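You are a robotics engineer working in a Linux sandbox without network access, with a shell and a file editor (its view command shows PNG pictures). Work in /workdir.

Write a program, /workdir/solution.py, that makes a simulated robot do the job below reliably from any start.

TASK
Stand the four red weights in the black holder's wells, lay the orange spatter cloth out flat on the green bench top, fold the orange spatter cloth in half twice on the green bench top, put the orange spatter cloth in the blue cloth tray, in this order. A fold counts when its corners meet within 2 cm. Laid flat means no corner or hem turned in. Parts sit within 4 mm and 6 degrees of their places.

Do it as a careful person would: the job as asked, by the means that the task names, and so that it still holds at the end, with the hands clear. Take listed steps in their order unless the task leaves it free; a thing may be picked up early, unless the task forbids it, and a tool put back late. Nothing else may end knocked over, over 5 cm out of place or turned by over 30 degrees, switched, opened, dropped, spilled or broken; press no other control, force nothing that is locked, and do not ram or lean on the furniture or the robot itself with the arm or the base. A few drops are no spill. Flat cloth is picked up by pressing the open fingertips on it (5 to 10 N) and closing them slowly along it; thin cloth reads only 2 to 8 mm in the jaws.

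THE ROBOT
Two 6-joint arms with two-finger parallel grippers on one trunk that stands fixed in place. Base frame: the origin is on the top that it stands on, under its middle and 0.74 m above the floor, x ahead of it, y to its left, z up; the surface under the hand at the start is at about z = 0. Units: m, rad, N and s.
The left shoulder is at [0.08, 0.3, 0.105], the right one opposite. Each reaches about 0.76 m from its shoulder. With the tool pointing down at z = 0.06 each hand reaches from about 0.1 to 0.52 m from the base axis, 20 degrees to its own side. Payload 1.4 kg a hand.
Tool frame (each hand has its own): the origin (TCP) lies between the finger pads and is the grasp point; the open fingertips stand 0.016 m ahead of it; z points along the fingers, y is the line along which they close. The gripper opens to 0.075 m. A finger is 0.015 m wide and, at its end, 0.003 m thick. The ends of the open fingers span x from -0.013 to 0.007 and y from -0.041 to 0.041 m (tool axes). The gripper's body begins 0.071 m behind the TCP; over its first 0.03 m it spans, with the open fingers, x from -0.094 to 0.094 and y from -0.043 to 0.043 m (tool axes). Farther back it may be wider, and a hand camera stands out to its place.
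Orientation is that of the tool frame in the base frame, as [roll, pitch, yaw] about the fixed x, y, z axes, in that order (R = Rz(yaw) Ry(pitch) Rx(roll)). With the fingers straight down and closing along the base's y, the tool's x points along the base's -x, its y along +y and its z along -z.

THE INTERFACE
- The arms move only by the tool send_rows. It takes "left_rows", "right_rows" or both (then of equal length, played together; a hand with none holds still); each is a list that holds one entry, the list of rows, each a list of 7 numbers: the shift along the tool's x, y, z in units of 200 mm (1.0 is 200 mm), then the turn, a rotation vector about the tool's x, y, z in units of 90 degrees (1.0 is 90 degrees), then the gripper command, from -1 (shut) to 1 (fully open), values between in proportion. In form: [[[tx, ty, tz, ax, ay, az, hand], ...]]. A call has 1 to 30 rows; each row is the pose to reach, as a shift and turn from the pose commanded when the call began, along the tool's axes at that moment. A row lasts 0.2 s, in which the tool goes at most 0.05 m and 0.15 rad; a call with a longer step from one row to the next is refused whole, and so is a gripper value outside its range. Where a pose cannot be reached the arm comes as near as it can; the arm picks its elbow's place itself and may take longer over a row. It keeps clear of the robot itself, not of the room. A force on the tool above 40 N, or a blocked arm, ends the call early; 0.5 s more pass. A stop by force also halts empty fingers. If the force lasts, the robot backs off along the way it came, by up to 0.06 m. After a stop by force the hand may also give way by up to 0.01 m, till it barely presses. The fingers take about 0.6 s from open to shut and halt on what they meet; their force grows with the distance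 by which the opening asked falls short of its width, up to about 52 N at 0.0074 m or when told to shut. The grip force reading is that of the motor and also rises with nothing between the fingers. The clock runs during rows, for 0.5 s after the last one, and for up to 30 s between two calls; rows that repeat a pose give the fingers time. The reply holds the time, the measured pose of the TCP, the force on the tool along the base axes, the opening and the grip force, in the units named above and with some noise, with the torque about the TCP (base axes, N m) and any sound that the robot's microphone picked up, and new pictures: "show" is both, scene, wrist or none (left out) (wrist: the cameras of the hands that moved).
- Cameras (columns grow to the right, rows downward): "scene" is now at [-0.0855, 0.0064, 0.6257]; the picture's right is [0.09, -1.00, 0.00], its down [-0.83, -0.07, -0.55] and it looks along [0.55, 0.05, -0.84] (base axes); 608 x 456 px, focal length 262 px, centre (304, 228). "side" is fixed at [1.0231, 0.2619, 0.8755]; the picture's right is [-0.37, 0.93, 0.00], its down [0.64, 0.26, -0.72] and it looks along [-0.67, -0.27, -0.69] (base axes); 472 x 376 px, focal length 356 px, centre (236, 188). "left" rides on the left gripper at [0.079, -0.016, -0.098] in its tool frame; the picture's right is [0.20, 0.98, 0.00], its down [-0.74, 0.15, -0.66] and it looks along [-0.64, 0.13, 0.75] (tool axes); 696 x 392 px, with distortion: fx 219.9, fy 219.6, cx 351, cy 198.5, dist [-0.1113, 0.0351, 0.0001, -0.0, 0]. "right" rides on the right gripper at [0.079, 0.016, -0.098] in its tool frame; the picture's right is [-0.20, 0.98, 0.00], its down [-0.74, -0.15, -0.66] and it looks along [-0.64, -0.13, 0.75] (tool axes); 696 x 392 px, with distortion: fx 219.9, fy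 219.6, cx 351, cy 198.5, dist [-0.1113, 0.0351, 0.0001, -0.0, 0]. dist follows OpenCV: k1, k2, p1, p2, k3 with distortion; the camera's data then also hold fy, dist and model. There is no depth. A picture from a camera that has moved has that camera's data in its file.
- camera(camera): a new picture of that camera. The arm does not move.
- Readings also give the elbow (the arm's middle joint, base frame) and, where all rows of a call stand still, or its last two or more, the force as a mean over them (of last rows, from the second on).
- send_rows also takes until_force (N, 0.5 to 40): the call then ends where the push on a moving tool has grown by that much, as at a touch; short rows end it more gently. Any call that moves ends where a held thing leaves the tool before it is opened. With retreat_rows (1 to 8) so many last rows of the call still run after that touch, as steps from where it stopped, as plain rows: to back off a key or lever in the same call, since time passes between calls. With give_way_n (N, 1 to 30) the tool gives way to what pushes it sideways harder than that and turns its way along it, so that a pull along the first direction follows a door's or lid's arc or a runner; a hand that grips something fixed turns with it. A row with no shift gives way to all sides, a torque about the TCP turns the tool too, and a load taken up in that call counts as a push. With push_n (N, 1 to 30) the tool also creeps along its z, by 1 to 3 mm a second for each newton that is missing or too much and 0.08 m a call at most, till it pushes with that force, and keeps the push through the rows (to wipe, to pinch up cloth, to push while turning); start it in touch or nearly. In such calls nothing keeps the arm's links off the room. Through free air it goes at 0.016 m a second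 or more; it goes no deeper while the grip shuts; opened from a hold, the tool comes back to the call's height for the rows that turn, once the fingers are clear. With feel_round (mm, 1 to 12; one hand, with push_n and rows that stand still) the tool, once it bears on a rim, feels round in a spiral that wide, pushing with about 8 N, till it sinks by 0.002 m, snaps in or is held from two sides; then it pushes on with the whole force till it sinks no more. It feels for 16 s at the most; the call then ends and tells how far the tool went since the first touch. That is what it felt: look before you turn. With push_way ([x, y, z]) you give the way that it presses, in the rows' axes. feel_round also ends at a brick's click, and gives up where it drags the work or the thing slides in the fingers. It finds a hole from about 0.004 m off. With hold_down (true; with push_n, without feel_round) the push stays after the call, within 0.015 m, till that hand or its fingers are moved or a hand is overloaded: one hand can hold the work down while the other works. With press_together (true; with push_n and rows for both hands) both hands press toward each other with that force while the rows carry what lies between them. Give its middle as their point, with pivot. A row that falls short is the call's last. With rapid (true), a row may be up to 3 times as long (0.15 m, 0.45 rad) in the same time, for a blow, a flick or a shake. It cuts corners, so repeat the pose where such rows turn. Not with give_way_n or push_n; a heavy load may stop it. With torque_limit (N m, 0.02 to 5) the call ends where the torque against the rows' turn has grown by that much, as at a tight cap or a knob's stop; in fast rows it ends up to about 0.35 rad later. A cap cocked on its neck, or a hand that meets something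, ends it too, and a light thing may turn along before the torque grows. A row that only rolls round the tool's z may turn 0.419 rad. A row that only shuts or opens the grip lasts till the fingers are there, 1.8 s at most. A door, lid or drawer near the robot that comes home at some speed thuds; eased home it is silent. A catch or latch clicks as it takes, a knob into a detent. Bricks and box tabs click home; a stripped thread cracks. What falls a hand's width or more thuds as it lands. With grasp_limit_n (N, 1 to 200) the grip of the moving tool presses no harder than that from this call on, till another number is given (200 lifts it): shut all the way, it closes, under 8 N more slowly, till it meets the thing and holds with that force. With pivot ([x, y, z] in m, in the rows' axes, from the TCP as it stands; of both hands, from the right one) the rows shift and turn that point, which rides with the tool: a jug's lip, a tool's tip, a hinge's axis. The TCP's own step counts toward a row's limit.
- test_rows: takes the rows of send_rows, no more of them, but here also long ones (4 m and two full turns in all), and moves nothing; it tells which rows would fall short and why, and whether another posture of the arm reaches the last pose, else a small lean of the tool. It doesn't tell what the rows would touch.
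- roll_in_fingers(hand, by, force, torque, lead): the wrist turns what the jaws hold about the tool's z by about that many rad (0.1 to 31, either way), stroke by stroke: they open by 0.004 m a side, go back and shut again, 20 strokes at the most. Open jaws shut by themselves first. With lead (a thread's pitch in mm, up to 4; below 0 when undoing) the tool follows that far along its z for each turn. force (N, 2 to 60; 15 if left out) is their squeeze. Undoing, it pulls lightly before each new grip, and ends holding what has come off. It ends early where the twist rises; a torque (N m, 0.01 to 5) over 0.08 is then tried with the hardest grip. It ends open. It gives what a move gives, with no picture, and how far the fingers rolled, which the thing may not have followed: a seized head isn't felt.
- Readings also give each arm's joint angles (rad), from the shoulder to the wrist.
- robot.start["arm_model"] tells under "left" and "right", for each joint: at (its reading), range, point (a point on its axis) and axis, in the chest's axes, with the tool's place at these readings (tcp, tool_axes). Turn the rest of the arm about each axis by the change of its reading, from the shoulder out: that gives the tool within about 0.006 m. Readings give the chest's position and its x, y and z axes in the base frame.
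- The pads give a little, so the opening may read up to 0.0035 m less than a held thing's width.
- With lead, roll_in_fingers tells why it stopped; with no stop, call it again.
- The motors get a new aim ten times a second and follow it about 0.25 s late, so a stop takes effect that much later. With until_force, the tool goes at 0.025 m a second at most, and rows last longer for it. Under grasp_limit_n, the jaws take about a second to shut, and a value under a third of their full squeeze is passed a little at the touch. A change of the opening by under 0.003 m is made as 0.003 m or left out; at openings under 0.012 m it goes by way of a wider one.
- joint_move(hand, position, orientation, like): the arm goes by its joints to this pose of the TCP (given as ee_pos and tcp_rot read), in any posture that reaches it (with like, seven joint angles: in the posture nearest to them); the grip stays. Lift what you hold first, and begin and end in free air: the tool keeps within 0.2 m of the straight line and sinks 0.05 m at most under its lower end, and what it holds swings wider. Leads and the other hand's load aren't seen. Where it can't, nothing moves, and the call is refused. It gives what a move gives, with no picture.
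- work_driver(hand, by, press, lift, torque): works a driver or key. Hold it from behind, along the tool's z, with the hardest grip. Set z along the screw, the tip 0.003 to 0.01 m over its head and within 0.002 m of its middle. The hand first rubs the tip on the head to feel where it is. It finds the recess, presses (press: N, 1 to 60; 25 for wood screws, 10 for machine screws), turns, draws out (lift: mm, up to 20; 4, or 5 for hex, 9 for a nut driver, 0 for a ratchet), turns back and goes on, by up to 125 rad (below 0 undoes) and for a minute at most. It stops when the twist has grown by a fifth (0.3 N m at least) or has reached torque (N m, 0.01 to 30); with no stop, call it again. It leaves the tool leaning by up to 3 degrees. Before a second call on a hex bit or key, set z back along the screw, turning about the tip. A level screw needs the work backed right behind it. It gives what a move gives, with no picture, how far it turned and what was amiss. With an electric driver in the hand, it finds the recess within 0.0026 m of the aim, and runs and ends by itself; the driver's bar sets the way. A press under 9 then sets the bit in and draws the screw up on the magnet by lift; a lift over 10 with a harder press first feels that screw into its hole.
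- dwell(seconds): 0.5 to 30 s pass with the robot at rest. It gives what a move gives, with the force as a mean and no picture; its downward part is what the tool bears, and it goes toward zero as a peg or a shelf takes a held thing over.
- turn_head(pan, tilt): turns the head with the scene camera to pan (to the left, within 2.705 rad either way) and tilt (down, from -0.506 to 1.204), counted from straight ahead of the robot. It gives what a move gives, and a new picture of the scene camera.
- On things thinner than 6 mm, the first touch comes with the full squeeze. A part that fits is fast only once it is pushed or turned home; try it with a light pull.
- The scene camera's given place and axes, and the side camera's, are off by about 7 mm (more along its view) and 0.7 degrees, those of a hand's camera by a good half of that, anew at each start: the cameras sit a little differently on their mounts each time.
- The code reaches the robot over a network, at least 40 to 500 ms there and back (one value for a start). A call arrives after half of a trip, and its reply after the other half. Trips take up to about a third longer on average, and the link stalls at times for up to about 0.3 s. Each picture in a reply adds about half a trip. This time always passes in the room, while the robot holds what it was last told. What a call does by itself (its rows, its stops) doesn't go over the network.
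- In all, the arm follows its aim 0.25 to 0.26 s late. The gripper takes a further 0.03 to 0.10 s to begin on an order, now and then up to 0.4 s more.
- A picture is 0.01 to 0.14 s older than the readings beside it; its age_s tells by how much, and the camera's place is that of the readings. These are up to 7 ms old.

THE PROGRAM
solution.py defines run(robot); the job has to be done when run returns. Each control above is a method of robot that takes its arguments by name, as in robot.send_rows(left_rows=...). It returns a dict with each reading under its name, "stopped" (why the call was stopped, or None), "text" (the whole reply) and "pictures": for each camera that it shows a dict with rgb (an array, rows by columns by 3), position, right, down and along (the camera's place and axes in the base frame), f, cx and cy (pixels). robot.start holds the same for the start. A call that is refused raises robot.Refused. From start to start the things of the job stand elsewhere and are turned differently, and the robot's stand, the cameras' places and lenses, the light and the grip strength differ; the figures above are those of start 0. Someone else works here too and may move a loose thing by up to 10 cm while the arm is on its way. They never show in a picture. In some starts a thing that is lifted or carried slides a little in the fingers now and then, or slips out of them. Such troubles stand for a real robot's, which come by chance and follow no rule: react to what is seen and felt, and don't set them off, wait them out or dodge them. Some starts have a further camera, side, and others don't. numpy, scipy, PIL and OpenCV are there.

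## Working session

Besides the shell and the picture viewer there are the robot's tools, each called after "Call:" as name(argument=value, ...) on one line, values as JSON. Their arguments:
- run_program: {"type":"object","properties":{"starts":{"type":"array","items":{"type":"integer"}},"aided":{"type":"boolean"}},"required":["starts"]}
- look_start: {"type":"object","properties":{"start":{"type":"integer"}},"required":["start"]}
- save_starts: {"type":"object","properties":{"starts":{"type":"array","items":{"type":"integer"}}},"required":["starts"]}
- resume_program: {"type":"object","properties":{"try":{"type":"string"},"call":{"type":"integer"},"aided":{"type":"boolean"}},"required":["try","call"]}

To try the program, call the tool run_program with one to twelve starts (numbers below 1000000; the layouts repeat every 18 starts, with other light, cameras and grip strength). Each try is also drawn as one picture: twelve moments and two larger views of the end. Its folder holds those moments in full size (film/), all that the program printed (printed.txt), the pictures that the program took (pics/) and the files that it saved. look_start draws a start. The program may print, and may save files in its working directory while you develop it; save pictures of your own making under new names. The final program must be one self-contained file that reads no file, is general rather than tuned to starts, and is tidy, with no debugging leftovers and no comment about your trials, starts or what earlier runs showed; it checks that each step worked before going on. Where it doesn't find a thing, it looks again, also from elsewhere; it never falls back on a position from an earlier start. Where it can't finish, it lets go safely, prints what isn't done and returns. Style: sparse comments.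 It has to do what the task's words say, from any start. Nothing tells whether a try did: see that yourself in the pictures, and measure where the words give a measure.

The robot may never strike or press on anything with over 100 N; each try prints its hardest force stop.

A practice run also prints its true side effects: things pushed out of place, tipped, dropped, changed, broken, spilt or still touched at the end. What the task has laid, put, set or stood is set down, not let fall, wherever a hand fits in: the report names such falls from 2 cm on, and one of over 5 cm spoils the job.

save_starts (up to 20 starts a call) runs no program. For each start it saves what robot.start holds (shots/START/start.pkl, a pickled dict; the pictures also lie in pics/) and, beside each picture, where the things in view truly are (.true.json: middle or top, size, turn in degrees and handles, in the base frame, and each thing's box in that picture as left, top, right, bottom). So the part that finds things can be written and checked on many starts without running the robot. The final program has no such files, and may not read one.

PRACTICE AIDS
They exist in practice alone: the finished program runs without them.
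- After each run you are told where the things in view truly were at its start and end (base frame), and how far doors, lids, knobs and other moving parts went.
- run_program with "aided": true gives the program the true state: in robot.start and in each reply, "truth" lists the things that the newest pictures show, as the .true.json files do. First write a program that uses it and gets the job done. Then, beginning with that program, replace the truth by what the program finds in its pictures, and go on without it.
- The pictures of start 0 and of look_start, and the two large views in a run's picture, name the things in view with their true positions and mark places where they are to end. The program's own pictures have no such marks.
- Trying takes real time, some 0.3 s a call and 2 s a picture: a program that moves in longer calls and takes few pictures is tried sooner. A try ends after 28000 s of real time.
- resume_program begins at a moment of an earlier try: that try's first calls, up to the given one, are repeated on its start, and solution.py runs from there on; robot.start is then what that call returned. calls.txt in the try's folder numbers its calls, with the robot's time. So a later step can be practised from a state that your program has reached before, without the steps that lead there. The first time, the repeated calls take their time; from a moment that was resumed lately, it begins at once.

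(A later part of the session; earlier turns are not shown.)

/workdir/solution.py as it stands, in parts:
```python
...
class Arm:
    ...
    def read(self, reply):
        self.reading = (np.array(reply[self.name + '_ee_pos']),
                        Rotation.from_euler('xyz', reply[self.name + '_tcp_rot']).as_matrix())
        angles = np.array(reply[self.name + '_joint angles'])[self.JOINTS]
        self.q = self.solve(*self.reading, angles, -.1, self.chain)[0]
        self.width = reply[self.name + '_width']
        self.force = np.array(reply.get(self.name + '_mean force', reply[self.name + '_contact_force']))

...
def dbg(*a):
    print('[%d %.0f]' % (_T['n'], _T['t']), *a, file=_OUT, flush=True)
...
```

View /workdir/view/a.png

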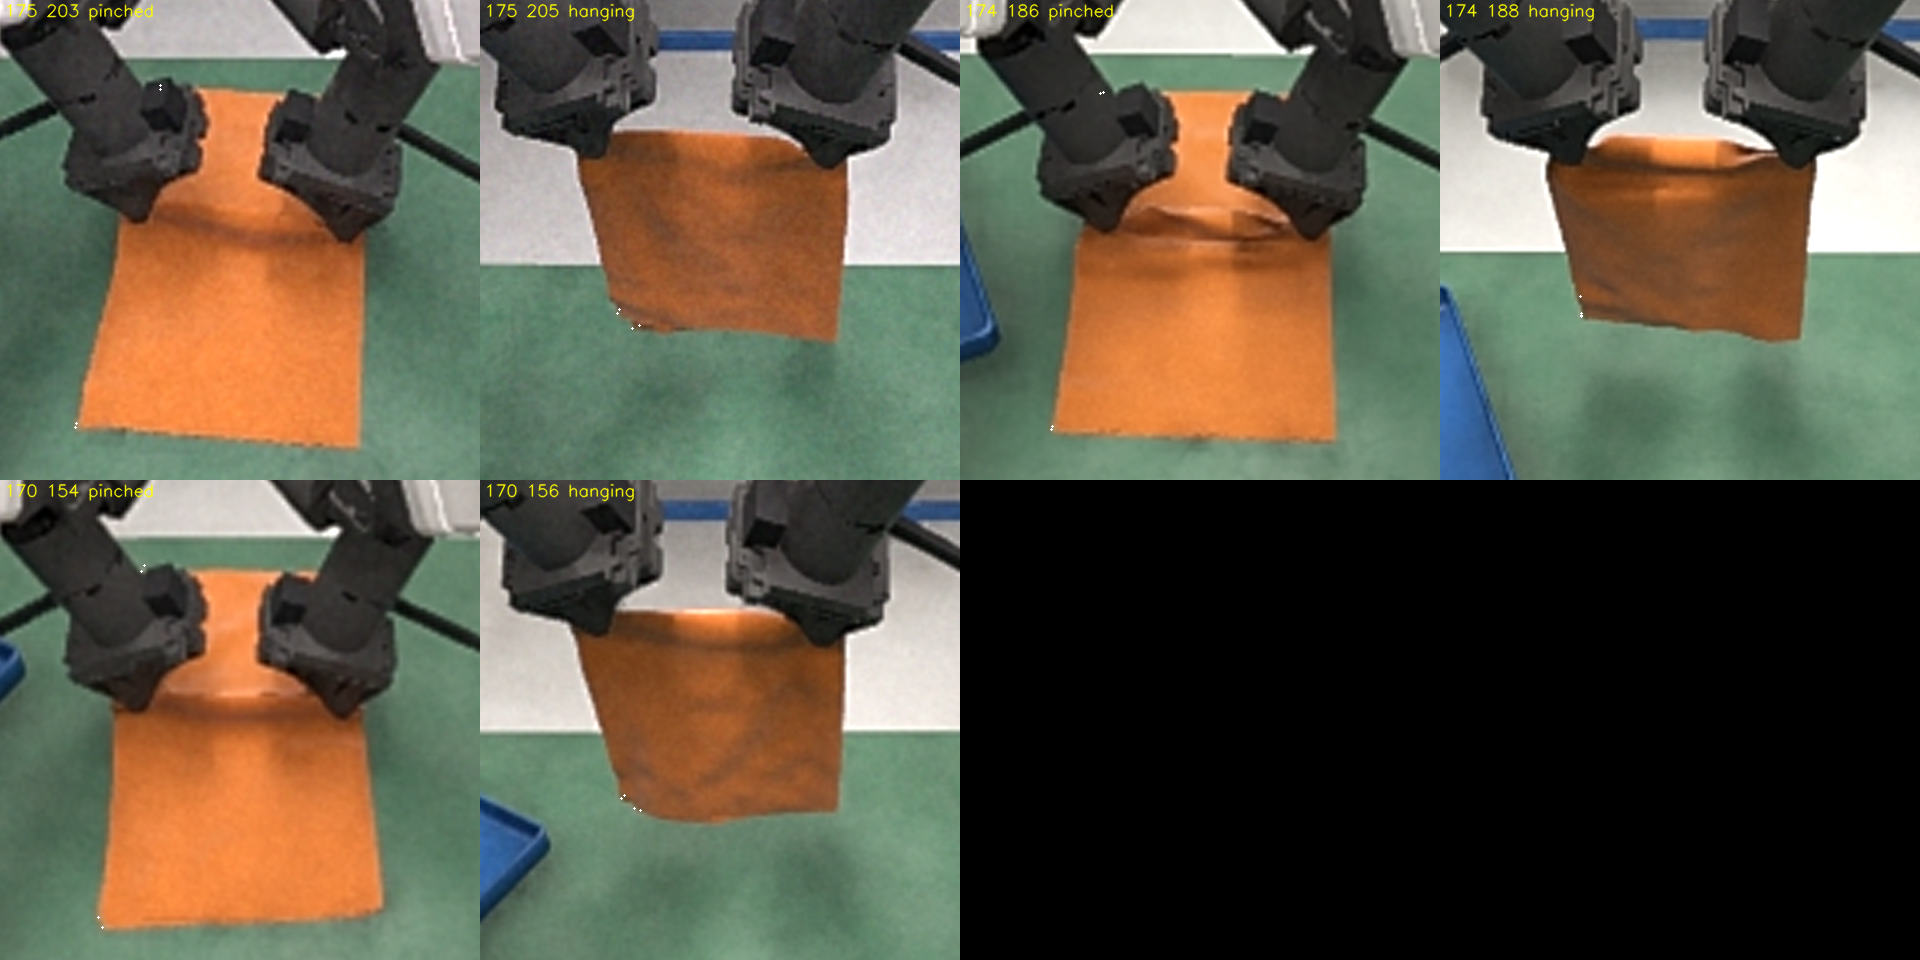

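```bash
cd /workdir/runs; for r in 051 052 053 054 056 057 058 059 060; do d=$(ls -d ${r}_*); echo "== $d"; grep -n "jaw, force\|hands.pinch(grips" $d/solution.py | cut -c1-170; grep -h "held\|true pinched\|true hanging\|TRUE\|MISSES\|Stopped" $d/dbg.txt | cut -c1-200 | head -14; done
```

```text
== 051_start144
1253:    def pinch(self, grips, jaw, forces=(40., 45.), widths=(.0003, .02), misses=None):
1645:        jaw, force = (OPEN, 15.) if self.folds else (.05, 40.)
1646:        hands.pinch(grips, jaw, (force,), misses=lambda: self.misses(sheet))
[193 0]    TRUE [[0.409, -0.035, 0.004], [0.404, -0.028, 0.006], [0.403, -0.027, 0.001], [0.403, -0.03, 0.003]] 0.26 gaps [ 4  4  5  8  9 10]
[198 568]    held [('left', 0.0094)]
[199 568]    true pinched [[0.406, -0.013, 0.006], [0.395, -0.001, 0.007], [0.401, -0.007, 0.001], [0.4, -0.009, 0.004]] 0.21
[203 573]    held [('left', 0.0097)]
[207 576]    held [('left', 0.0097)]
[211 579]    held [('left', 0.0097)]
[215 582]    held [('left', 0.0097)]
[219 588]    held [('left', 0.0097)]
[222 597]    TRUE [[0.391, 0.298, 0.011], [0.386, 0.31, 0.011], [0.38, 0.292, 0.006], [0.384, 0.298, 0.008]] 0.25 gaps [ 7  8 13 13 13 20]
== 052_start144
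1253:    def pinch(self, grips, jaw, forces=(40., 45.), widths=(.0003, .02), misses=None):
1645:        jaw, force = (OPEN, 15.) if self.folds else (.05, 40.)
1646:        hands.pinch(grips, jaw, (force,), misses=lambda: self.misses(sheet))
[193 0]    TRUE [[0.409, -0.035, 0.004], [0.404, -0.028, 0.006], [0.403, -0.027, 0.001], [0.403, -0.03, 0.003]] 0.26 gaps [ 4  4  5  8  9 10]
[196 565] STOPPED stopped in row 8 (left hand): the held thing left the tool; the commanded pose is now the measured one
[196 565] !! Stopped stopped in row 8 (left hand): the held thing left the tool; the commanded pose is now the measured one
[199 571]    held [('left', 0.0094)]
[217 595]    TRUE [[0.39, 0.282, 0.011], [0.384, 0.293, 0.011], [0.379, 0.278, 0.006], [0.382, 0.283, 0.008]] 0.25 gaps [ 6  9 11 13 13 17]
== 053_start144
1253:    def pinch(self, grips, jaw, forces=(40., 45.), widths=(.0003, .02), misses=None):
1645:        jaw, force = (OPEN, 15.) if self.folds else (.05, 40.)
1646:        hands.pinch(grips, jaw, (force,), misses=lambda: self.misses(sheet))
[193 0]    TRUE [[0.409, -0.035, 0.004], [0.404, -0.028, 0.006], [0.403, -0.027, 0.001], [0.403, -0.03, 0.003]] 0.26 gaps [ 4  4  5  8  9 10]
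[220 594]    TRUE [[0.389, 0.282, 0.012], [0.389, 0.3, 0.012], [0.38, 0.279, 0.006], [0.383, 0.285, 0.008]] 0.25 gaps [ 7  8 11 17 18 24]
== 054_start144
1253:    def pinch(self, grips, jaw, forces=(40., 45.), widths=(.0003, .02), misses=None):
1645:        jaw, force = (OPEN, 15.) if self.folds else (.05, 40.)
1646:        hands.pinch(grips, jaw, (force,), misses=lambda: self.misses(sheet))
[193 0]    TRUE [[0.409, -0.035, 0.004], [0.404, -0.028, 0.006], [0.403, -0.027, 0.001], [0.403, -0.03, 0.003]] 0.26 gaps [ 4  4  5  8  9 10]
[196 565] STOPPED stopped in row 8 (left hand): the held thing left the tool; the commanded pose is now the measured one
[196 565] !! Stopped stopped in row 8 (left hand): the held thing left the tool; the commanded pose is now the measured one
[199 570]    held [('left', 0.0097)]
[223 599]    TRUE [[0.389, 0.281, 0.011], [0.384, 0.293, 0.012], [0.379, 0.277, 0.005], [0.381, 0.281, 0.008]] 0.25 gaps [ 5  9 12 13 13 18]
== 056_start144
1253:    def pinch(self, grips, jaw, forces=(40., 45.), widths=(.0003, .02), misses=None):
1645:        jaw, force = (OPEN, 15.) if self.folds else (.05, 40.)
1646:        hands.pinch(grips, jaw, (force,), misses=lambda: self.misses(sheet))
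[193 0]    TRUE [[0.409, -0.035, 0.004], [0.404, -0.028, 0.006], [0.403, -0.027, 0.001], [0.403, -0.03, 0.003]] 0.26 gaps [ 4  4  5  8  9 10]
[198 573]    TRUE [[0.197, -0.072, 0.005], [0.204, -0.066, 0.006], [0.205, -0.065, 0.001], [0.202, -0.065, 0.003]] 0.25 gaps [ 4  4  5  9  9 11]
== 057_start144
1253:    def pinch(self, grips, jaw, forces=(40., 45.), widths=(.0003, .02), misses=None):
1645:        jaw, force = (OPEN, 15.) if self.folds else (.05, 40.)
1646:        hands.pinch(grips, jaw, (force,), misses=lambda: self.misses(sheet))
[193 0]    TRUE [[0.409, -0.035, 0.004], [0.404, -0.028, 0.006], [0.403, -0.027, 0.001], [0.403, -0.03, 0.003]] 0.26 gaps [ 4  4  5  8  9 10]
[198 573]    TRUE [[0.193, -0.067, 0.005], [0.199, -0.062, 0.006], [0.201, -0.062, 0.001], [0.198, -0.061, 0.003]] 0.25 gaps [ 3  4  5  8  8 10]
[203 594]    TRUE [[0.178, 0.146, 0.004], [0.183, 0.139, 0.006], [0.183, 0.138, 0.001], [0.184, 0.141, 0.003]] 0.25 gaps [ 4  4  5  8  9 10]
[205 602] !! Stopped left hand out of reach, approached as far as the arm can
[210 620] STOPPED stopped in row 8 (left hand): the held thing left the tool; the commanded pose is now the measured one
[210 620] !! Stopped stopped in row 8 (left hand): the held thing left the tool; the commanded pose is now the measured one
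[213 625]    held [('left', 0.0039)]
[236 653]    TRUE [[0.181, 0.333, 0.005], [0.233, 0.387, 0.005], [0.197, 0.256, 0.005], [0.184, 0.33, 0.005]] 0.24 gaps [  4  75  75  75  79 136]
== 058_start144
1253:    def pinch(self, grips, jaw, forces=(40., 45.), widths=(.0003, .02), misses=None):
1645:        jaw, force = (OPEN, 15.) if self.folds else (.05, 40.)
1646:        hands.pinch(grips, jaw, (force,), misses=lambda: self.misses(sheet))
[193 0]    TRUE [[0.409, -0.035, 0.004], [0.404, -0.028, 0.006], [0.403, -0.027, 0.001], [0.403, -0.03, 0.003]] 0.26 gaps [ 4  4  5  8  9 10]
[196 564] STOPPED stopped in row 8 (left hand): the held thing left the tool; the commanded pose is now the measured one
[196 564] !! Stopped stopped in row 8 (left hand): the held thing left the tool; the commanded pose is now the measured one
[199 569]    held [('left', 0.0097)]
[225 602]    TRUE [[0.385, 0.254, 0.012], [0.385, 0.269, 0.012], [0.363, 0.233, 0.037], [0.369, 0.232, 0.01]] 0.24 gaps [15 27 28 39 40 49]
== 059_start144
1253:    def pinch(self, grips, jaw, forces=(40., 45.), widths=(.0003, .02), misses=None):
1645:        jaw, force = (OPEN, 15.) if self.folds else (.05, 40.)
1646:        hands.pinch(grips, jaw, (force,), misses=lambda: self.misses(sheet))
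[193 0]    TRUE [[0.409, -0.035, 0.004], [0.404, -0.028, 0.006], [0.403, -0.027, 0.001], [0.403, -0.03, 0.003]] 0.26 gaps [ 4  4  5  8  9 10]
[196 565] STOPPED stopped in row 8 (left hand): the held thing left the tool; the commanded pose is now the measured one
[196 565] !! Stopped stopped in row 8 (left hand): the held thing left the tool; the commanded pose is now the measured one
[199 571]    held [('left', 0.0101)]
[221 614]    TRUE [[0.391, 0.23, 0.008], [0.388, 0.23, 0.025], [0.383, 0.232, 0.005], [0.385, 0.232, 0.008]] 0.22 gaps [ 4  6  9 17 17 21]
== 060_start144
1253:    def pinch(self, grips, jaw, forces=(40., 45.), widths=(.0003, .02), misses=None):
1645:        jaw, force = (OPEN, 15.) if self.folds else (.05, 40.)
1646:        hands.pinch(grips, jaw, (force,), misses=lambda: self.misses(sheet))
[193 0]    TRUE [[0.409, -0.035, 0.004], [0.404, -0.028, 0.006], [0.403, -0.027, 0.001], [0.403, -0.03, 0.003]] 0.26 gaps [ 4  4  5  8  9 10]
[198 568]    held [('left', 0.0035)]
[213 599]    TRUE [[0.423, 0.282, 0.009], [0.421, 0.293, 0.011], [0.412, 0.291, 0.005], [0.414, 0.291, 0.007]] 0.25 gaps [ 3  8 11 11 13 15]
```

```bash
cd /workdir; cat src/1_core.py
```

```text
"""Stands the weights in the holder, then spreads the cloth, folds it twice and lays it in the tray."""
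import copy
import itertools
from collections import namedtuple
from contextlib import suppress

import cv2
import numpy as np
from scipy.ndimage import map_coordinates
from scipy.optimize import least_squares
from scipy.spatial.transform import Rotation

UP = np.array([0., 0., 1.])
TIP = .016
OPEN = .075


class Unfinished(Exception):
    pass


class Stopped(Exception):
    pass


# ---------------------------------------------------------------- geometry

def turn(vector):
    return cv2.Rodrigues(np.asarray(vector, float))[0]


def turn_of(R):
    return Rotation.from_matrix(R).as_rotvec()


def norm(v):
    return np.linalg.norm(v, axis=-1)


def unit(v):
    return v / np.maximum(norm(v), 1e-12)[..., None]


def bearing(v):
    return np.arctan2(v[1], v[0])


def towards(angle):
    return np.array([np.cos(angle), np.sin(angle)])


def across(v):
    return np.stack([-v[..., 1], v[..., 0]], -1)


def wrap(angle):
    return (angle + np.pi) % (2 * np.pi) - np.pi


def nearest_side(yaw, angle):
    """Of the four bearings of a square's sides, the one nearest to an angle."""
    return angle + wrap(4 * (yaw - angle)) / 4


def at(xy, z):
    return np.array([xy[0], xy[1], z])


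def tool(heading, lean=0., roll=0.):
    """Fingers down, leaning towards the heading and closing across it, then rolled about themselves."""
    return turn(UP * heading) @ turn([0, -lean, 0]) @ np.diag([-1., 1., -1.]) @ turn(-UP * roll)


def square(centre, yaw, size):
    """Corners of a rectangle, anticlockwise from the near right one."""
    return centre[:2] + np.array([[-1, -1], [1, -1], [1, 1], [-1, 1]]) * np.divide(size, 2) @ turn(UP * yaw)[:2, :2].T


def outside(pose, size, points):
    """How far points lie outside a square."""
    return np.abs((points - pose[:2]) @ turn(UP * pose[2])[:2, :2]).max(-1) - size / 2


def gap_to_path(points, a, b):
    share = np.clip((points - a) @ (b - a) / max((b - a) @ (b - a), 1e-9), 0, 1)
    return norm(points - a - share[:, None] * (b - a)).min(initial=1.)


# ---------------------------------------------------------------- arms

Step = namedtuple('Step', 'p R jaw press rows pace', defaults=(None, None, None, None, 1, .04))


class Arm:
    """Kinematics of one arm, with the calibrated difference between its readings and the truth."""
    JOINTS = [0, 1, 3, 4, 5, 6]
    STIFFNESS = np.array([80., 80., 80., 20., 10., 10.])
    SAG = np.array([0., -.002, .002, -.002, 0., 0.])
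    LAG, LAG_PER_REACH = np.array([.005, .004, .015, .017, .009, .01]), np.array([0., .04, 0., 0., 0., 0.])

    def __init__(self, name, start):
        model, chest = start['arm_model'][name], np.array(start['chest position'])
        self.name, self.side = name, 1 if name == 'left' else -1
        self.home = np.array(model['at'])[self.JOINTS]
        self.low, self.high = np.array(model['range'])[self.JOINTS].T
        self.low[2] = .42
        self.points = np.array(model['point'])[self.JOINTS] + chest
        self.axes = unit(np.array(model['axis'])[self.JOINTS])
        self.tcp = np.array(model['tcp']) + chest
        self.tcp_axes = Rotation.from_matrix(np.array(model['tool_axes']).T).as_matrix()
        self.base = self.points[0, :2]
        self.home_jacobian = self.chain(self.posture(at(self.base + [.34, 0], .1)))[2][:3]
        self.error = np.zeros(9)
        self.way = np.zeros(6)
        self.jaw, self.press = OPEN, 0.
        self.obstacles = []
        self.read(start)
        self.rebase()
        camera = start['pictures'][name]
        p, R = self.reading
        self.lens_turn = Rotation.from_matrix(np.array([camera[k] for k in ('right', 'down', 'along')]) @ R).as_matrix()
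        self.lens_place = R.T @ (camera['position'] - p)

    def posture(self, p):
        return np.array([bearing(p[:2] - self.base) * self.axes[0, 2], .4, 1.45, 1.2, 1.57, 0.])

    def links(self, q):
        R, t, points, axes = np.eye(3), np.zeros(3), [], []
        for axis, point, angle in zip(self.axes, self.points, q - self.home):
            points.append(R @ point + t)
            axes.append(R @ axis)
            Q = turn(axis * angle)
            t, R = t + R @ (point - Q @ point), R @ Q
        return np.array(points), np.array(axes), R @ self.tcp + t, R @ self.tcp_axes

    def chain(self, q):
        points, axes, p, R = self.links(q)
        return p, R, np.vstack([np.cross(axes, p - points).T, axes.T])

    def true(self, q, error=None):
        error = self.error if error is None else error
        p, R, J = self.chain(q + error[:6])
        return p + error[6:9] - self.home_jacobian @ error[:6], R, J

    def solve(self, p, R, q=None, margin=.07, model=None):
        """Joint readings that put the tool at a pose, or as near as they can, and the miss."""
        q = self.posture(p) if q is None else q
        low, high = self.low + margin, self.high - margin
        for _ in range(25):
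            now, axes, J = (model or self.true)(q)
            miss = np.r_[p - now, .1 * turn_of(R @ axes.T)]
            if norm(miss) < 5e-5:
                break
            J[3:] *= .1
            for _ in range(3):
                change = J.T @ np.linalg.solve(J @ J.T + 2e-5 * np.eye(6), miss)
                blocked = ((q <= low) & (change < 0)) | ((q >= high) & (change > 0))
                if not blocked.any():
                    break
                J[:, blocked] = 0
            q = np.clip(q + change / max(1., 2 * np.abs(change).max()), low, high)
            if norm(change) < 1e-4:
                break
        return q, norm(miss)

    def has_room(self, p, R):
        """Whether the wrist and the camera keep off the head's pole, the arm's base and the things on the bench."""
        lens, wrist = p + R @ self.lens_place, p - .1 * R[:, 2]
        if min(norm(lens[:2]), norm((p - .185 * R[:, 2])[:2])) < .085:
            return False
        if any(lens[2] < height + .03 and outside(pose, size, lens[:2]) < .02 for pose, size, height in self.obstacles):
            return False
        return p[2] > .2 or norm(lens[:2] - self.base) > .1 and norm(wrist[:2] - self.base) > .115

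    def reaches(self, p, R):
        return self.has_room(p, R) and self.solve(p, R)[1] < 5e-4

    def heading(self, p):
        return bearing(p[:2] - self.base)

    def read(self, reply):
        self.reading = (np.array(reply[self.name + '_ee_pos']),
                        Rotation.from_euler('xyz', reply[self.name + '_tcp_rot']).as_matrix())
        angles = np.array(reply[self.name + '_joint angles'])[self.JOINTS]
        self.q = self.solve(*self.reading, angles, -.1, self.chain)[0]
        self.width = reply[self.name + '_width']
        self.force = np.array(reply.get(self.name + '_mean force', reply[self.name + '_contact_force']))

    def rebase(self):
        """After a stop the commanded pose is only roughly known, until the arm is anchored again."""
        self.aim, self.goal_q, self.press, self.adrift = self.reading, self.q, 0., True

    @property
    def pose(self):
        return self.true(self.q)[:2]

    @property
    def goal(self):
        return self.true(self.goal_q)[:2]

    def command(self, p, R, press):
        """The pose to ask for, so that the soft joints come to rest at p, R and press down."""
        q = self.solve(p, R, self.goal_q, .03)[0]
        self.way = np.clip(self.way + (q - self.goal_q) / .003, -1, 1)
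        self.goal_q, self.press = q, press
        bend = -press * self.chain(q)[2][2] / self.STIFFNESS
        lag = self.LAG + self.LAG_PER_REACH * norm(p[:2] - self.base)
        return self.chain(np.clip(q + self.SAG + lag * self.way + bend, self.low, self.high))[:2]


class Rig:
    """Both arms and the cameras; moves are given in true base coordinates."""

    def __init__(self, robot):
        self.robot = robot
        self.left, self.right = self.arms = [Arm(name, robot.start) for name in ('left', 'right')]
        self.scene_error = np.zeros(6)
        self.views = {}

    def call(self, name, **arguments):
        try:
            reply = getattr(self.robot, name)(**arguments)
        except self.robot.Refused as refusal:
            raise Stopped(str(refusal))
        for arm in self.arms:
            if arm.name + '_ee_pos' in reply:
                arm.read(reply)
        self.views = {arm: View(reply['pictures'][arm.name], arm) for arm in self.arms
                      if arm.name in reply.get('pictures', {})}
        return reply

    def look(self, arm=None):
        picture = self.call('camera', camera=arm.name if arm else 'scene')['pictures']
        return self.views[arm] if arm else View(picture['scene']).corrected(self.scene_error)

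    def anchor(self, arm, p, R):
        """A move by the joints, after which the commanded pose is known again."""
        q = arm.solve(p, R)[0]
        aim = arm.chain(q)[:2]
        self.call('joint_move', hand=arm.name, position=aim[0].tolist(),
                  orientation=Rotation.from_matrix(aim[1]).as_euler('xyz').tolist(),
                  like=np.insert(q, 2, 0.).tolist())
        arm.aim, arm.goal_q, arm.press, arm.adrift = aim, q, 0., False

    def move(self, plans, look=False, rest=1, rapid=False):
        """Plays one list of steps for each arm, together."""
        tracks = {arm: [] for arm in plans}
        for steps in zip(*plans.values()):
            legs, count = [], 1
            for arm, step in zip(plans, steps):
                p, R = arm.goal
                shift = np.zeros(3) if step.p is None else step.p - p
                twist = np.zeros(3) if step.R is None else turn_of(step.R @ R.T)
                legs.append((arm, step, p, R, shift, twist, arm.jaw, arm.press))
                count = max(count, step.rows, int(np.ceil(max(norm(shift) / step.pace, norm(twist) / (.36 if rapid else .12)))))
            for arm, step, p, R, shift, twist, jaw, press in legs:
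                arm.jaw = jaw if step.jaw is None else step.jaw
                end = press if step.press is None else step.press
                for share in np.arange(1, count + 1) / count:
                    pose = arm.command(p + share * shift, turn(share * twist) @ R, press + share * (end - press))
                    tracks[arm].append((*pose, jaw + share * (arm.jaw - jaw) if step.rows > 1 else arm.jaw))
        self.play(tracks, look, rest, rapid)

    def go(self, arm, *steps, **options):
        self.move({arm: steps}, **options)
        return self.views.get(arm)

    def play(self, tracks, look, rest, rapid):
        rows, last = [], [arm.aim for arm in tracks]
        for row in zip(*tracks.values()):
            twists = [turn_of(new[1] @ old[1].T) for old, new in zip(last, row)]
            parts = int(max(max(norm(new[0] - old[0]) / .049, norm(twist) / .148)
                            for old, new, twist in zip(last, row, twists)) / (3 if rapid else 1)) + 1
            rows += [[(old[0] + share * (new[0] - old[0]), turn(share * twist) @ old[1], new[2])
                      for old, new, twist in zip(last, row, twists)] for share in np.arange(1, parts + 1) / parts]
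            last = row
        rows += rows[-1:] * rest
        while rows:
            count = 1
            while count < min(30, len(rows)) and all(
                    norm(turn_of(arm.aim[1].T @ row[1])) < 2.9 for arm, row in zip(tracks, rows[count])):
                count += 1
            batch, rows, arguments = rows[:count], rows[count:], {'rapid': True} if rapid else {}
            for i, arm in enumerate(tracks):
                p, R = arm.aim
                arguments[arm.name + '_rows'] = [[
                    [*(R.T @ (row[i][0] - p) / .2).tolist(), *(turn_of(R.T @ row[i][1]) / (np.pi / 2)).tolist(),
                     float(np.clip(2 * row[i][2] / OPEN - 1, -1, 1))] for row in batch]]
            self.send(tracks, show='wrist' if look and not rows else 'none', **arguments)
            for i, arm in enumerate(tracks):
                arm.aim = batch[-1][i][:2]

    def send(self, arms, **arguments):
        try:
            reply = self.call('send_rows', **arguments)
            reason = reply['stopped'] or next((key for key in reply if 'out of reach' in key), None)
            if reason:
                raise Stopped(reason)
        except Stopped:
            for arm in arms:
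                arm.rebase()
            raise

    def grip(self, arms, jaws, force):
        """Works the fingers alone; a new force makes shut fingers squeeze afresh."""
        rows = [[[0.] * 6 + [float(2 * jaw / OPEN - 1)] for jaw in jaws]]
        for arm in arms:
            arm.jaw = jaws[-1]
        self.send(arms, show='none', grasp_limit_n=force, **{arm.name + '_rows': rows for arm in arms})

    def other(self, arm):
        return self.right if arm is self.left else self.left

    def route(self, arm, p, R, height=.13):
        """Steps that rise, swing round the arm's base at a safe height and come down to a pose."""
        now, axes = arm.goal
        steps = []
        for share in (0, .25, .5, .75, 1):
            heading = arm.heading(now) + share * wrap(arm.heading(p) - arm.heading(now))
            reach = norm(now[:2] - arm.base) * (1 - share) + norm(p[:2] - arm.base) * share
            point = at(arm.base + reach * towards(heading), max(height, now[2] + share * (p[2] - now[2])))
            ends = [turn(UP * (heading - arm.heading(x))) @ Q for x, Q in ((now, axes), (p, R))]
            rolls = [arm.solve(x, Q)[0][5] for x, Q in ((now, axes), (p, R))]
            spin = -arm.axes[5] @ arm.tcp_axes[:, 2] * (rolls[0] - rolls[1])
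            twist = turn_of(ends[1] @ turn(-UP * spin) @ ends[0].T)
            Q = turn(share * twist) @ ends[0] @ turn(UP * spin * share)
            for lean in np.arange(0, .8, .1):
                leant = turn(lean * at(-across(towards(heading)), 0)) @ Q
                if arm.reaches(point, leant):
                    Q = leant
                    break
            steps.append(Step(point, Q, press=0.))
        return steps + [Step(p, R)]

    def park(self, *arms, heading=1.45, reach=.28):
        """Takes the hands out to the sides, clear of the bench and of the scene camera's view."""
        poses = {arm: (at(arm.base + reach * towards(heading * arm.side), .14), tool(heading * arm.side, .2)) for arm in arms}
        for group in [arms] + [[arm] for arm in arms] * 2:
            group = [arm for arm in group if norm(arm.goal[0] - poses[arm][0]) > .01]
            try:
                self.move({arm: self.route(arm, *poses[arm]) for arm in group}, rest=0)
            except Stopped:
                self.rise(*group, let_go=False)
        for arm in arms * 2:
            if arm.adrift:
                with suppress(Stopped):
                    self.anchor(arm, *poses[arm])
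        if any(arm.adrift for arm in arms):
            raise Stopped('an arm cannot get clear')

    def rise(self, *arms, let_go=True):
        """Gets up off the bench after a mishap, slantwise if straight up is barred."""
        for x, y in (0, 0), (.05, 0), (0, .05), (-.05, 0):
            with suppress(Stopped):
                return self.move({arm: [Step(jaw=max(arm.jaw, .045) if let_go else None, press=0., rows=4),
                                        Step(at(arm.goal[0] + [x, y * arm.side, 0], max(arm.goal[0][2], .1)), pace=.025)]
                                  for arm in arms})
```

```bash
cd /workdir/runs; for r in $(ls | sed 's/_start.*//' | sort -u | awk '$1>=18'); do d=$(ls -d ${r}_* | head -1); n=$(ls -d ${r}_* | wc -l); echo "== $r n=$n $(grep -h "jaw, force\|hands.pinch(grips\|pinch(grips" $d/solution.py | grep -v def | tr -s ' ' | tr '\n' ';' | cut -c1-200)"; done; cd ../dev; python3 t_f3.py '02*' '03*' 2>&1 | tail -70
```

```text
== 018 n=1 
== 019 n=1 
== 020 n=1 
== 021 n=1 
== 022 n=1 
== 023 n=1 
== 024 n=1 
== 025 n=1 
== 026 n=1 
== 027 n=1 
== 028 n=1 
== 029 n=1 
== 030 n=1 
== 031 n=6  hands.pinch(grips, jaw, tries=2); hands.pinch(grips, .04, 10., tries=3); hands.pinch(grips, OPEN, 10., tries=3);
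== 032 n=12  hands.pinch(grips, jaw, tries=2); hands.pinch(grips, .04, 10., tries=3); hands.pinch(grips, OPEN, 10., tries=3);
== 033 n=1  hands.pinch(grips, jaw, tries=2); hands.pinch(grips, .04, 10., tries=3); hands.pinch(grips, OPEN, 10., tries=3);
== 034 n=1  hands.pinch(grips, jaw, tries=2); hands.pinch(grips, .04, 10., tries=3); hands.pinch(grips, OPEN, 10., tries=3);
== 035 n=1  hands.pinch(grips, jaw, tries=2); hands.pinch(grips, .04, 10., tries=3); hands.pinch(grips, OPEN, 10., tries=3);
== 036 n=1  hands.pinch(grips, jaw); hands.pinch(grips, .04, tries=3); hands.pinch(grips, OPEN, tries=3);
== 037 n=12  hands.pinch(grips, jaw); hands.pinch(grips, .04, tries=3); hands.pinch(grips, OPEN, tries=3);
== 038 n=1  hands.pinch(grips, .04, tries=3); hands.pinch(grips, OPEN, tries=3);
== 039 n=1  hands.pinch(grips, .04, tries=3); hands.pinch(grips, OPEN, tries=3);
== 040 n=12  hands.pinch(grips, .04, tries=3); hands.pinch(grips, OPEN, tries=3);
== 041 n=1  hands.pinch(grips, .04, tries=3); hands.pinch(grips, OPEN, tries=3);
== 042 n=1  hands.pinch(grips, OPEN, (15.,) if self.folds else (40.,), tries=3);
== 043 n=1  hands.pinch(grips, OPEN, (15.,) if self.folds else (40.,), tries=3);
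== 044 n=1  hands.pinch(grips, OPEN, (15.,) if self.folds else (40.,), tries=3);
== 045 n=1  hands.pinch(grips, OPEN, (15.,) if self.folds else (40.,), tries=3);
== 046 n=1  hands.pinch(grips, OPEN, (15.,) if self.folds else (40.,), tries=3);
== 047 n=1  hands.pinch(grips, OPEN, (15.,) if self.folds else (40.,), tries=3);
== 048 n=1  hands.pinch(grips, OPEN, (15.,) if self.folds else (40.,), tries=3);
== 049 n=1  hands.pinch(grips, OPEN, (15.,) if self.folds else (40.,), tries=3);
== 050 n=12  hands.pinch(grips, OPEN, (15.,) if self.folds else (40.,), tries=3);
== 051 n=1  jaw, force = (OPEN, 15.) if self.folds else (.05, 40.); hands.pinch(grips, jaw, (force,), misses=lambda: self.misses(sheet));
== 052 n=1  jaw, force = (OPEN, 15.) if self.folds else (.05, 40.); hands.pinch(grips, jaw, (force,), misses=lambda: self.misses(sheet));
== 053 n=1  jaw, force = (OPEN, 15.) if self.folds else (.05, 40.); hands.pinch(grips, jaw, (force,), misses=lambda: self.misses(sheet));
== 054 n=1  jaw, force = (OPEN, 15.) if self.folds else (.05, 40.); hands.pinch(grips, jaw, (force,), misses=lambda: self.misses(sheet));
== 055 n=12  jaw, force = (OPEN, 15.) if self.folds else (.05, 40.); hands.pinch(grips, jaw, (force,), misses=lambda: self.misses(sheet));
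== 056 n=1  jaw, force = (OPEN, 15.) if self.folds else (.05, 40.); hands.pinch(grips, jaw, (force,), misses=lambda: self.misses(sheet));
== 057 n=1  jaw, force = (OPEN, 15.) if self.folds else (.05, 40.); hands.pinch(grips, jaw, (force,), misses=lambda: self.misses(sheet));
== 058 n=1  jaw, force = (OPEN, 15.) if self.folds else (.05, 40.); hands.pinch(grips, jaw, (force,), misses=lambda: self.misses(sheet));
== 059 n=1  jaw, force = (OPEN, 15.) if self.folds else (.05, 40.); hands.pinch(grips, jaw, (force,), misses=lambda: self.misses(sheet));
== 060 n=1  jaw, force = (OPEN, 15.) if self.folds else (.05, 40.); hands.pinch(grips, jaw, (force,), misses=lambda: self.misses(sheet));
== 061 n=12  jaw, force = (OPEN, 15.) if self.folds else (.05, 40.); hands.pinch(grips, jaw, (force,), (.0003, .008), lambda gathered: self.misses(sheet, gathered));
rt4 166 held ['0.0034', '0.0038']  order near-top near-bot far-top far-bot [0 3 1 2] open side y -0.07
    before along [-67, 58, -64, 73] across [-197, 197, -196, 196] z [3, 1, 5, 1]
    pinch  along [-46, 51, -37, 67]
    hang   z [-6, -3, 14, -6] y [-3, -6, 6, 1] x [4, -3, 6, -8] mean z 77
    end    x [7, 0, -7, 1] y [-4, -5, 3, 5] z [5, 3, 8, 1]
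```

```bash
cd /workdir/runs; for d in 031_* 032_* 037_* 038_* 039_* 04[0-9]_*; do python3 - "$d" <<'E'
import sys,re
d=sys.argv[1]; L=open(d+'/dbg.txt').read().split('\n'); out=[]; last=None; ev=[]
for l in L:
    m=re.match(r'\[(\d+) (\d+)\]\s+(.*)',l)
    if not m: continue
    n,t,s=m.groups()
    if s.startswith('TRUE') and 'gaps' in s:
        g=[int(x) for x in re.findall(r'\d+',s[s.index('gaps'):])]
        if last and last[1]<40 and last[2]>300 and ev: out.append('%s %s -> %s'%(n,ev,g))
        last=g; ev=[]
    elif s.startswith('> ') and any(k in s for k in('fold','double','halve')): ev.append(s.split()[1])
    elif s.startswith('held') and len(ev)==1: ev.append(re.findall(r'0\.\d+',s))
    elif s.startswith('!!'): ev.append(s[11:50])
for o in out: print(d,o)
E
done; sed -n '/def fold/,/def turn_strip/p' 037_*110/solution.py 2>/dev/null | head -80; ls -d 037_* | head -2
```

```text
032_start1 285 ['fold_again', 'the cloth is not where it was'] -> [13, 19, 408, 410, 413, 415]
032_start1 296 ['fold_again', 'the cloth is not where it was'] -> [13, 19, 408, 410, 413, 415]
032_start1 309 ['fold_again', 'the cloth is not where it was', 'left hand out of reach, approached as f', 'left hand out of reach, approached as f', 'left hand out of reach, approached as f'] -> [13, 19, 408, 410, 413, 415]
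032_start1 320 ['fold_again', 'the cloth is not where it was'] -> [13, 19, 408, 410, 413, 415]
032_start4 168 ['fold_again', 'the cloth is not where it was'] -> [30, 32, 409, 413, 415, 421]
032_start4 177 ['fold_again', 'the cloth is not where it was'] -> [30, 32, 409, 413, 415, 421]
032_start4 186 ['fold_again', 'the cloth is not where it was'] -> [30, 32, 409, 413, 415, 421]
032_start4 195 ['fold_again', 'the cloth is not where it was'] -> [30, 32, 409, 413, 415, 421]
032_start4 204 ['fold_again', 'the cloth is not where it was'] -> [30, 32, 409, 413, 415, 421]
037_start113 208 ['out of reach', ['0.0023'], 'out of reach', 'out of reach', 'no second corner could be taken'] -> [16, 33, 196, 203, 224, 232]
040_start126 400 ['the cloth has not opened', ['0.0034']] -> [17, 95, 132, 145, 211, 226]
040_start127 178 ['fold_again', ['0.0034', '0.0036'], 'lay_fold'] -> [3, 7, 9, 11, 11, 18]
040_start128 181 ['fold_again', ['0.0037', '0.0035'], 'lay_fold'] -> [4, 14, 15, 27, 31, 35]
040_start129 175 ['fold_again', ['0.0032', '0.0048'], 'lay_fold'] -> [4, 18, 40, 42, 58, 60]
040_start131 180 ['fold_again', ['0.0055', '0.0041'], 'lay_fold'] -> [6, 7, 9, 12, 12, 18]
040_start140 149 ['fold_again', ['0.0037', '0.0039'], 'lay_fold'] -> [5, 12, 14, 27, 37, 40]
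040_start143 330 ['fold_again', ['0.0032', '0.0036'], 'lay_fold'] -> [11, 15, 17, 18, 22, 23]
041_start140 199 ['fold_again', ['0.0032', '0.0046'], 'lay_fold'] -> [6, 15, 15, 20, 34, 35]
043_start140 139 ['right hand out of reach, approached as ', 'stopped in row 1 (left hand): the arm w', 'left hand out of reach, approached as f'] -> [7, 8, 403, 408, 410, 415]
043_start140 153 ['fold', 'stopped in row 12 (left hand): the held'] -> [7, 8, 373, 378, 381, 386]
044_start140 135 ['out of reach'] -> [5, 8, 409, 414, 414, 419]
044_start140 145 ['fold', 'left hand out of reach, approached as f', 'right hand out of reach, approached as ', 'right hand out of reach, approached as '] -> [5, 8, 409, 414, 414, 419]
044_start140 155 ['fold', 'left hand out of reach, approached as f', 'right hand out of reach, approached as ', 'right hand out of reach, approached as '] -> [5, 8, 409, 414, 414, 419]
044_start140 165 ['fold', 'left hand out of reach, approached as f', 'right hand out of reach, approached as ', 'right hand out of reach, approached as '] -> [5, 8, 409, 414, 414, 419]
044_start140 175 ['fold', 'left hand out of reach, approached as f', 'right hand out of reach, approached as ', 'right hand out of reach, approached as '] -> [5, 8, 409, 414, 414, 419]
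044_start140 185 ['fold', 'left hand out of reach, approached as f', 'right hand out of reach, approached as ', 'right hand out of reach, approached as '] -> [5, 8, 409, 414, 414, 419]
044_start140 195 ['fold', 'left hand out of reach, approached as f', 'right hand out of reach, approached as ', 'right hand out of reach, approached as '] -> [5, 8, 409, 414, 414, 419]
044_start140 205 ['fold', 'left hand out of reach, approached as f', 'right hand out of reach, approached as ', 'right hand out of reach, approached as '] -> [5, 8, 409, 414, 414, 419]
044_start140 215 ['fold', 'left hand out of reach, approached as f', 'right hand out of reach, approached as ', 'right hand out of reach, approached as '] -> [5, 8, 409, 414, 414, 419]
044_start140 225 ['fold', 'left hand out of reach, approached as f', 'right hand out of reach, approached as ', 'right hand out of reach, approached as '] -> [5, 8, 409, 414, 414, 419]
044_start140 235 ['fold', 'left hand out of reach, approached as f', 'right hand out of reach, approached as ', 'right hand out of reach, approached as '] -> [5, 8, 409, 414, 414, 419]
044_start140 245 ['fold', 'left hand out of reach, approached as f', 'right hand out of reach, approached as ', 'right hand out of reach, approached as '] -> [5, 8, 409, 414, 414, 419]
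044_start140 255 ['fold', 'left hand out of reach, approached as f', 'right hand out of reach, approached as ', 'right hand out of reach, approached as '] -> [5, 8, 409, 414, 414, 419]
044_start140 265 ['fold', 'left hand out of reach, approached as f', 'right hand out of reach, approached as ', 'right hand out of reach, approached as '] -> [5, 8, 409, 414, 414, 419]
044_start140 275 ['fold', 'left hand out of reach, approached as f', 'right hand out of reach, approached as ', 'right hand out of reach, approached as '] -> [5, 8, 409, 414, 414, 419]
045_start140 156 ['fold', ['0.0046', '0.0039'], 'lay_fold'] -> [7, 8, 8, 20, 23, 23]
    def fold_once(self, sheet, grips):
        hands = self.hands
        centre, yaw = self.strip_place()
        hands.pinch(grips, .04, tries=3)
        left, right = (grips[arm][0] for arm in self.rig.arms)
        span, middle = norm(left - right) + .01, (left + right) / 2
        hands.together(hands.abreast(at(middle + [.02, 0], .12), sheet.yaw, span, 0., .02),
                       hands.abreast(at(middle + [.05, 0], .27), 0., span, .3))
        self.lay_fold(span, centre + [0, middle[1] - sheet.centre[1]], yaw)
        self.folds = 1

    @staticmethod
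    def side_middle(arm, sheet):
        right, left = sheet.corners[:2].mean(0), sheet.corners[2:].mean(0)
        middle, bow = (left, sheet.bows[2]) if arm.side > 0 else (right, sheet.bows[0])
        return middle + arm.side * (.018 - bow) * unit(right - left) + [.002, 0]

    def straddle(self, centre, yaw):
        """Two hands one behind the other on a strip: the room between the arms, the far arm and its lean."""
        best = 0., None, None
        for far in self.rig.arms:
            near, out = self.rig.other(far), (HALF / 2 - .018) * towards(yaw)
            lean = next((lean for lean in np.arange(0, .55, .1) if self.hands.can_touch(far, centre + out, tool(yaw, lean))), None)
            if lean is not None and self.hands.can_touch(near, centre - out, tool(yaw, .6)):
                a, b = (arm.links(arm.solve(self.hands.touching(point, R, .015), R)[0])[0] for arm, point, R
                        in ((far, centre + out, tool(yaw, lean)), (near, centre - out, tool(yaw, .6))))
                room = min(norm(a[3:] - b[2]).min(), norm(b[3:] - a[2]).min(), .18) - .02 * lean
                best = max(best, (room, far, lean), key=lambda option: option[0])
        return best

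    def strip_place(self):
        """A place for the strip from which both hands can take it for the second fold."""
        best, y = (-1., np.array([.335, self.place[1]]), 0.), self.place[1]
        options = itertools.product((0., .08, -.08, .16, -.16), (.335, .36, .385), (0., .015, -.015, .03, -.03))
        for yaw, x, aside in sorted(options, key=lambda option: 2 * abs(option[0]) + 3 * option[1] + 2 * abs(option[2])):
            centre = np.array([x, y + aside])
            outline = cloth_outline(square(centre, yaw, (HALF, CLOTH_SIDE)))[1][:, :2]
            squeeze = max(0., .012 - self.bench.room(outline))
            if .15 - 2 * squeeze > best[0]:
                score = min(self.straddle(centre, yaw)[0], .15) - 2 * squeeze - .03 * abs(yaw)
                best = max(best, (score, centre, yaw), key=lambda option: option[0])
            if best[0] > .147:
                break
        return best[1:]

    def fold_again(self, sheet, far, lean):
        rig, hands = self.rig, self.hands
        if far is None:
            self.folds = 0
            raise Stopped('the strip is out of reach')
        near, ahead = rig.other(far), towards(sheet.yaw)
        hands.facing, hands.lean = {far: -1, near: 1}, {far: -lean, near: .6}
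        points = {far: sheet.corners[[1, 2]].mean(0) + (sheet.bows[1] - .02) * ahead,
                  near: sheet.corners[[0, 3]].mean(0) - (sheet.bows[3] - .014) * ahead}
        view = hands.come_in(near, points[near], tool(sheet.yaw, .3), .07)
        grips = {near: (points[near] - sheet.drift(view, self.bench.boxes), tool(sheet.yaw, .6))}
        rig.go(near, *rig.route(near, at(near.base + [.28, 0], .14), tool(0., .2)), rest=0)
        view = hands.come_in(far, points[far] - .09 * ahead, tool(sheet.yaw, lean), .067)
        grips[far] = points[far] - sheet.drift(view, self.bench.boxes), tool(sheet.yaw, lean)
        rig.go(far, Step(hands.touching(*grips[far], .03)), rest=0)
        hands.come_in(near, *grips[near], .035)
        hands.pinch(grips, OPEN, tries=3)
        span, middle = norm(grips[far][0] - grips[near][0]) + .008, (grips[far][0] + grips[near][0]) / 2
        centre = np.array([self.bench.edge - .14, np.clip(.05 * far.side, *self.bench.lane(HALF / 2 + .03))])
        yaw, steps = sheet.yaw - far.side * np.pi / 2, []
        for share, onward, z in ((.08, 0., .1), (.35, 0., .245), (.55, .55, .26), (.75, .75, .26), (1., 1., .26)):
            hands.lean[far] = -lean + onward * (lean + .1)
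            steps.append(hands.abreast(at(middle + onward * (centre - middle), z), yaw * (1 - share), span, .45 * share, .025))
        hands.together(*steps)
        self.lay_fold(span, centre, 0.)
        self.folds, self.closed_sides = 2, [np.pi, near.side * np.pi / 2]

    def lay_fold(self, span, centre, yaw):
        """Draws the hanging halves in over the bench's edge, which keeps their hems from turning under."""
        hands, edge, ahead = self.hands, self.bench.edge, towards(yaw)
        end = centre - .09 * ahead
        y = end[1] + .3 * ahead[1]
        hands.together(*(hands.abreast([edge + x, y, z], 0., span, tilt)
                         for x, z, tilt in ((-.075, .27, .5), (.035, .25, .7), (.04, .13, .7))), rest=2)
        hands.together(hands.abreast([edge - .025, y, .05], 0., span, .7, .02),
037_start110
037_start111
```

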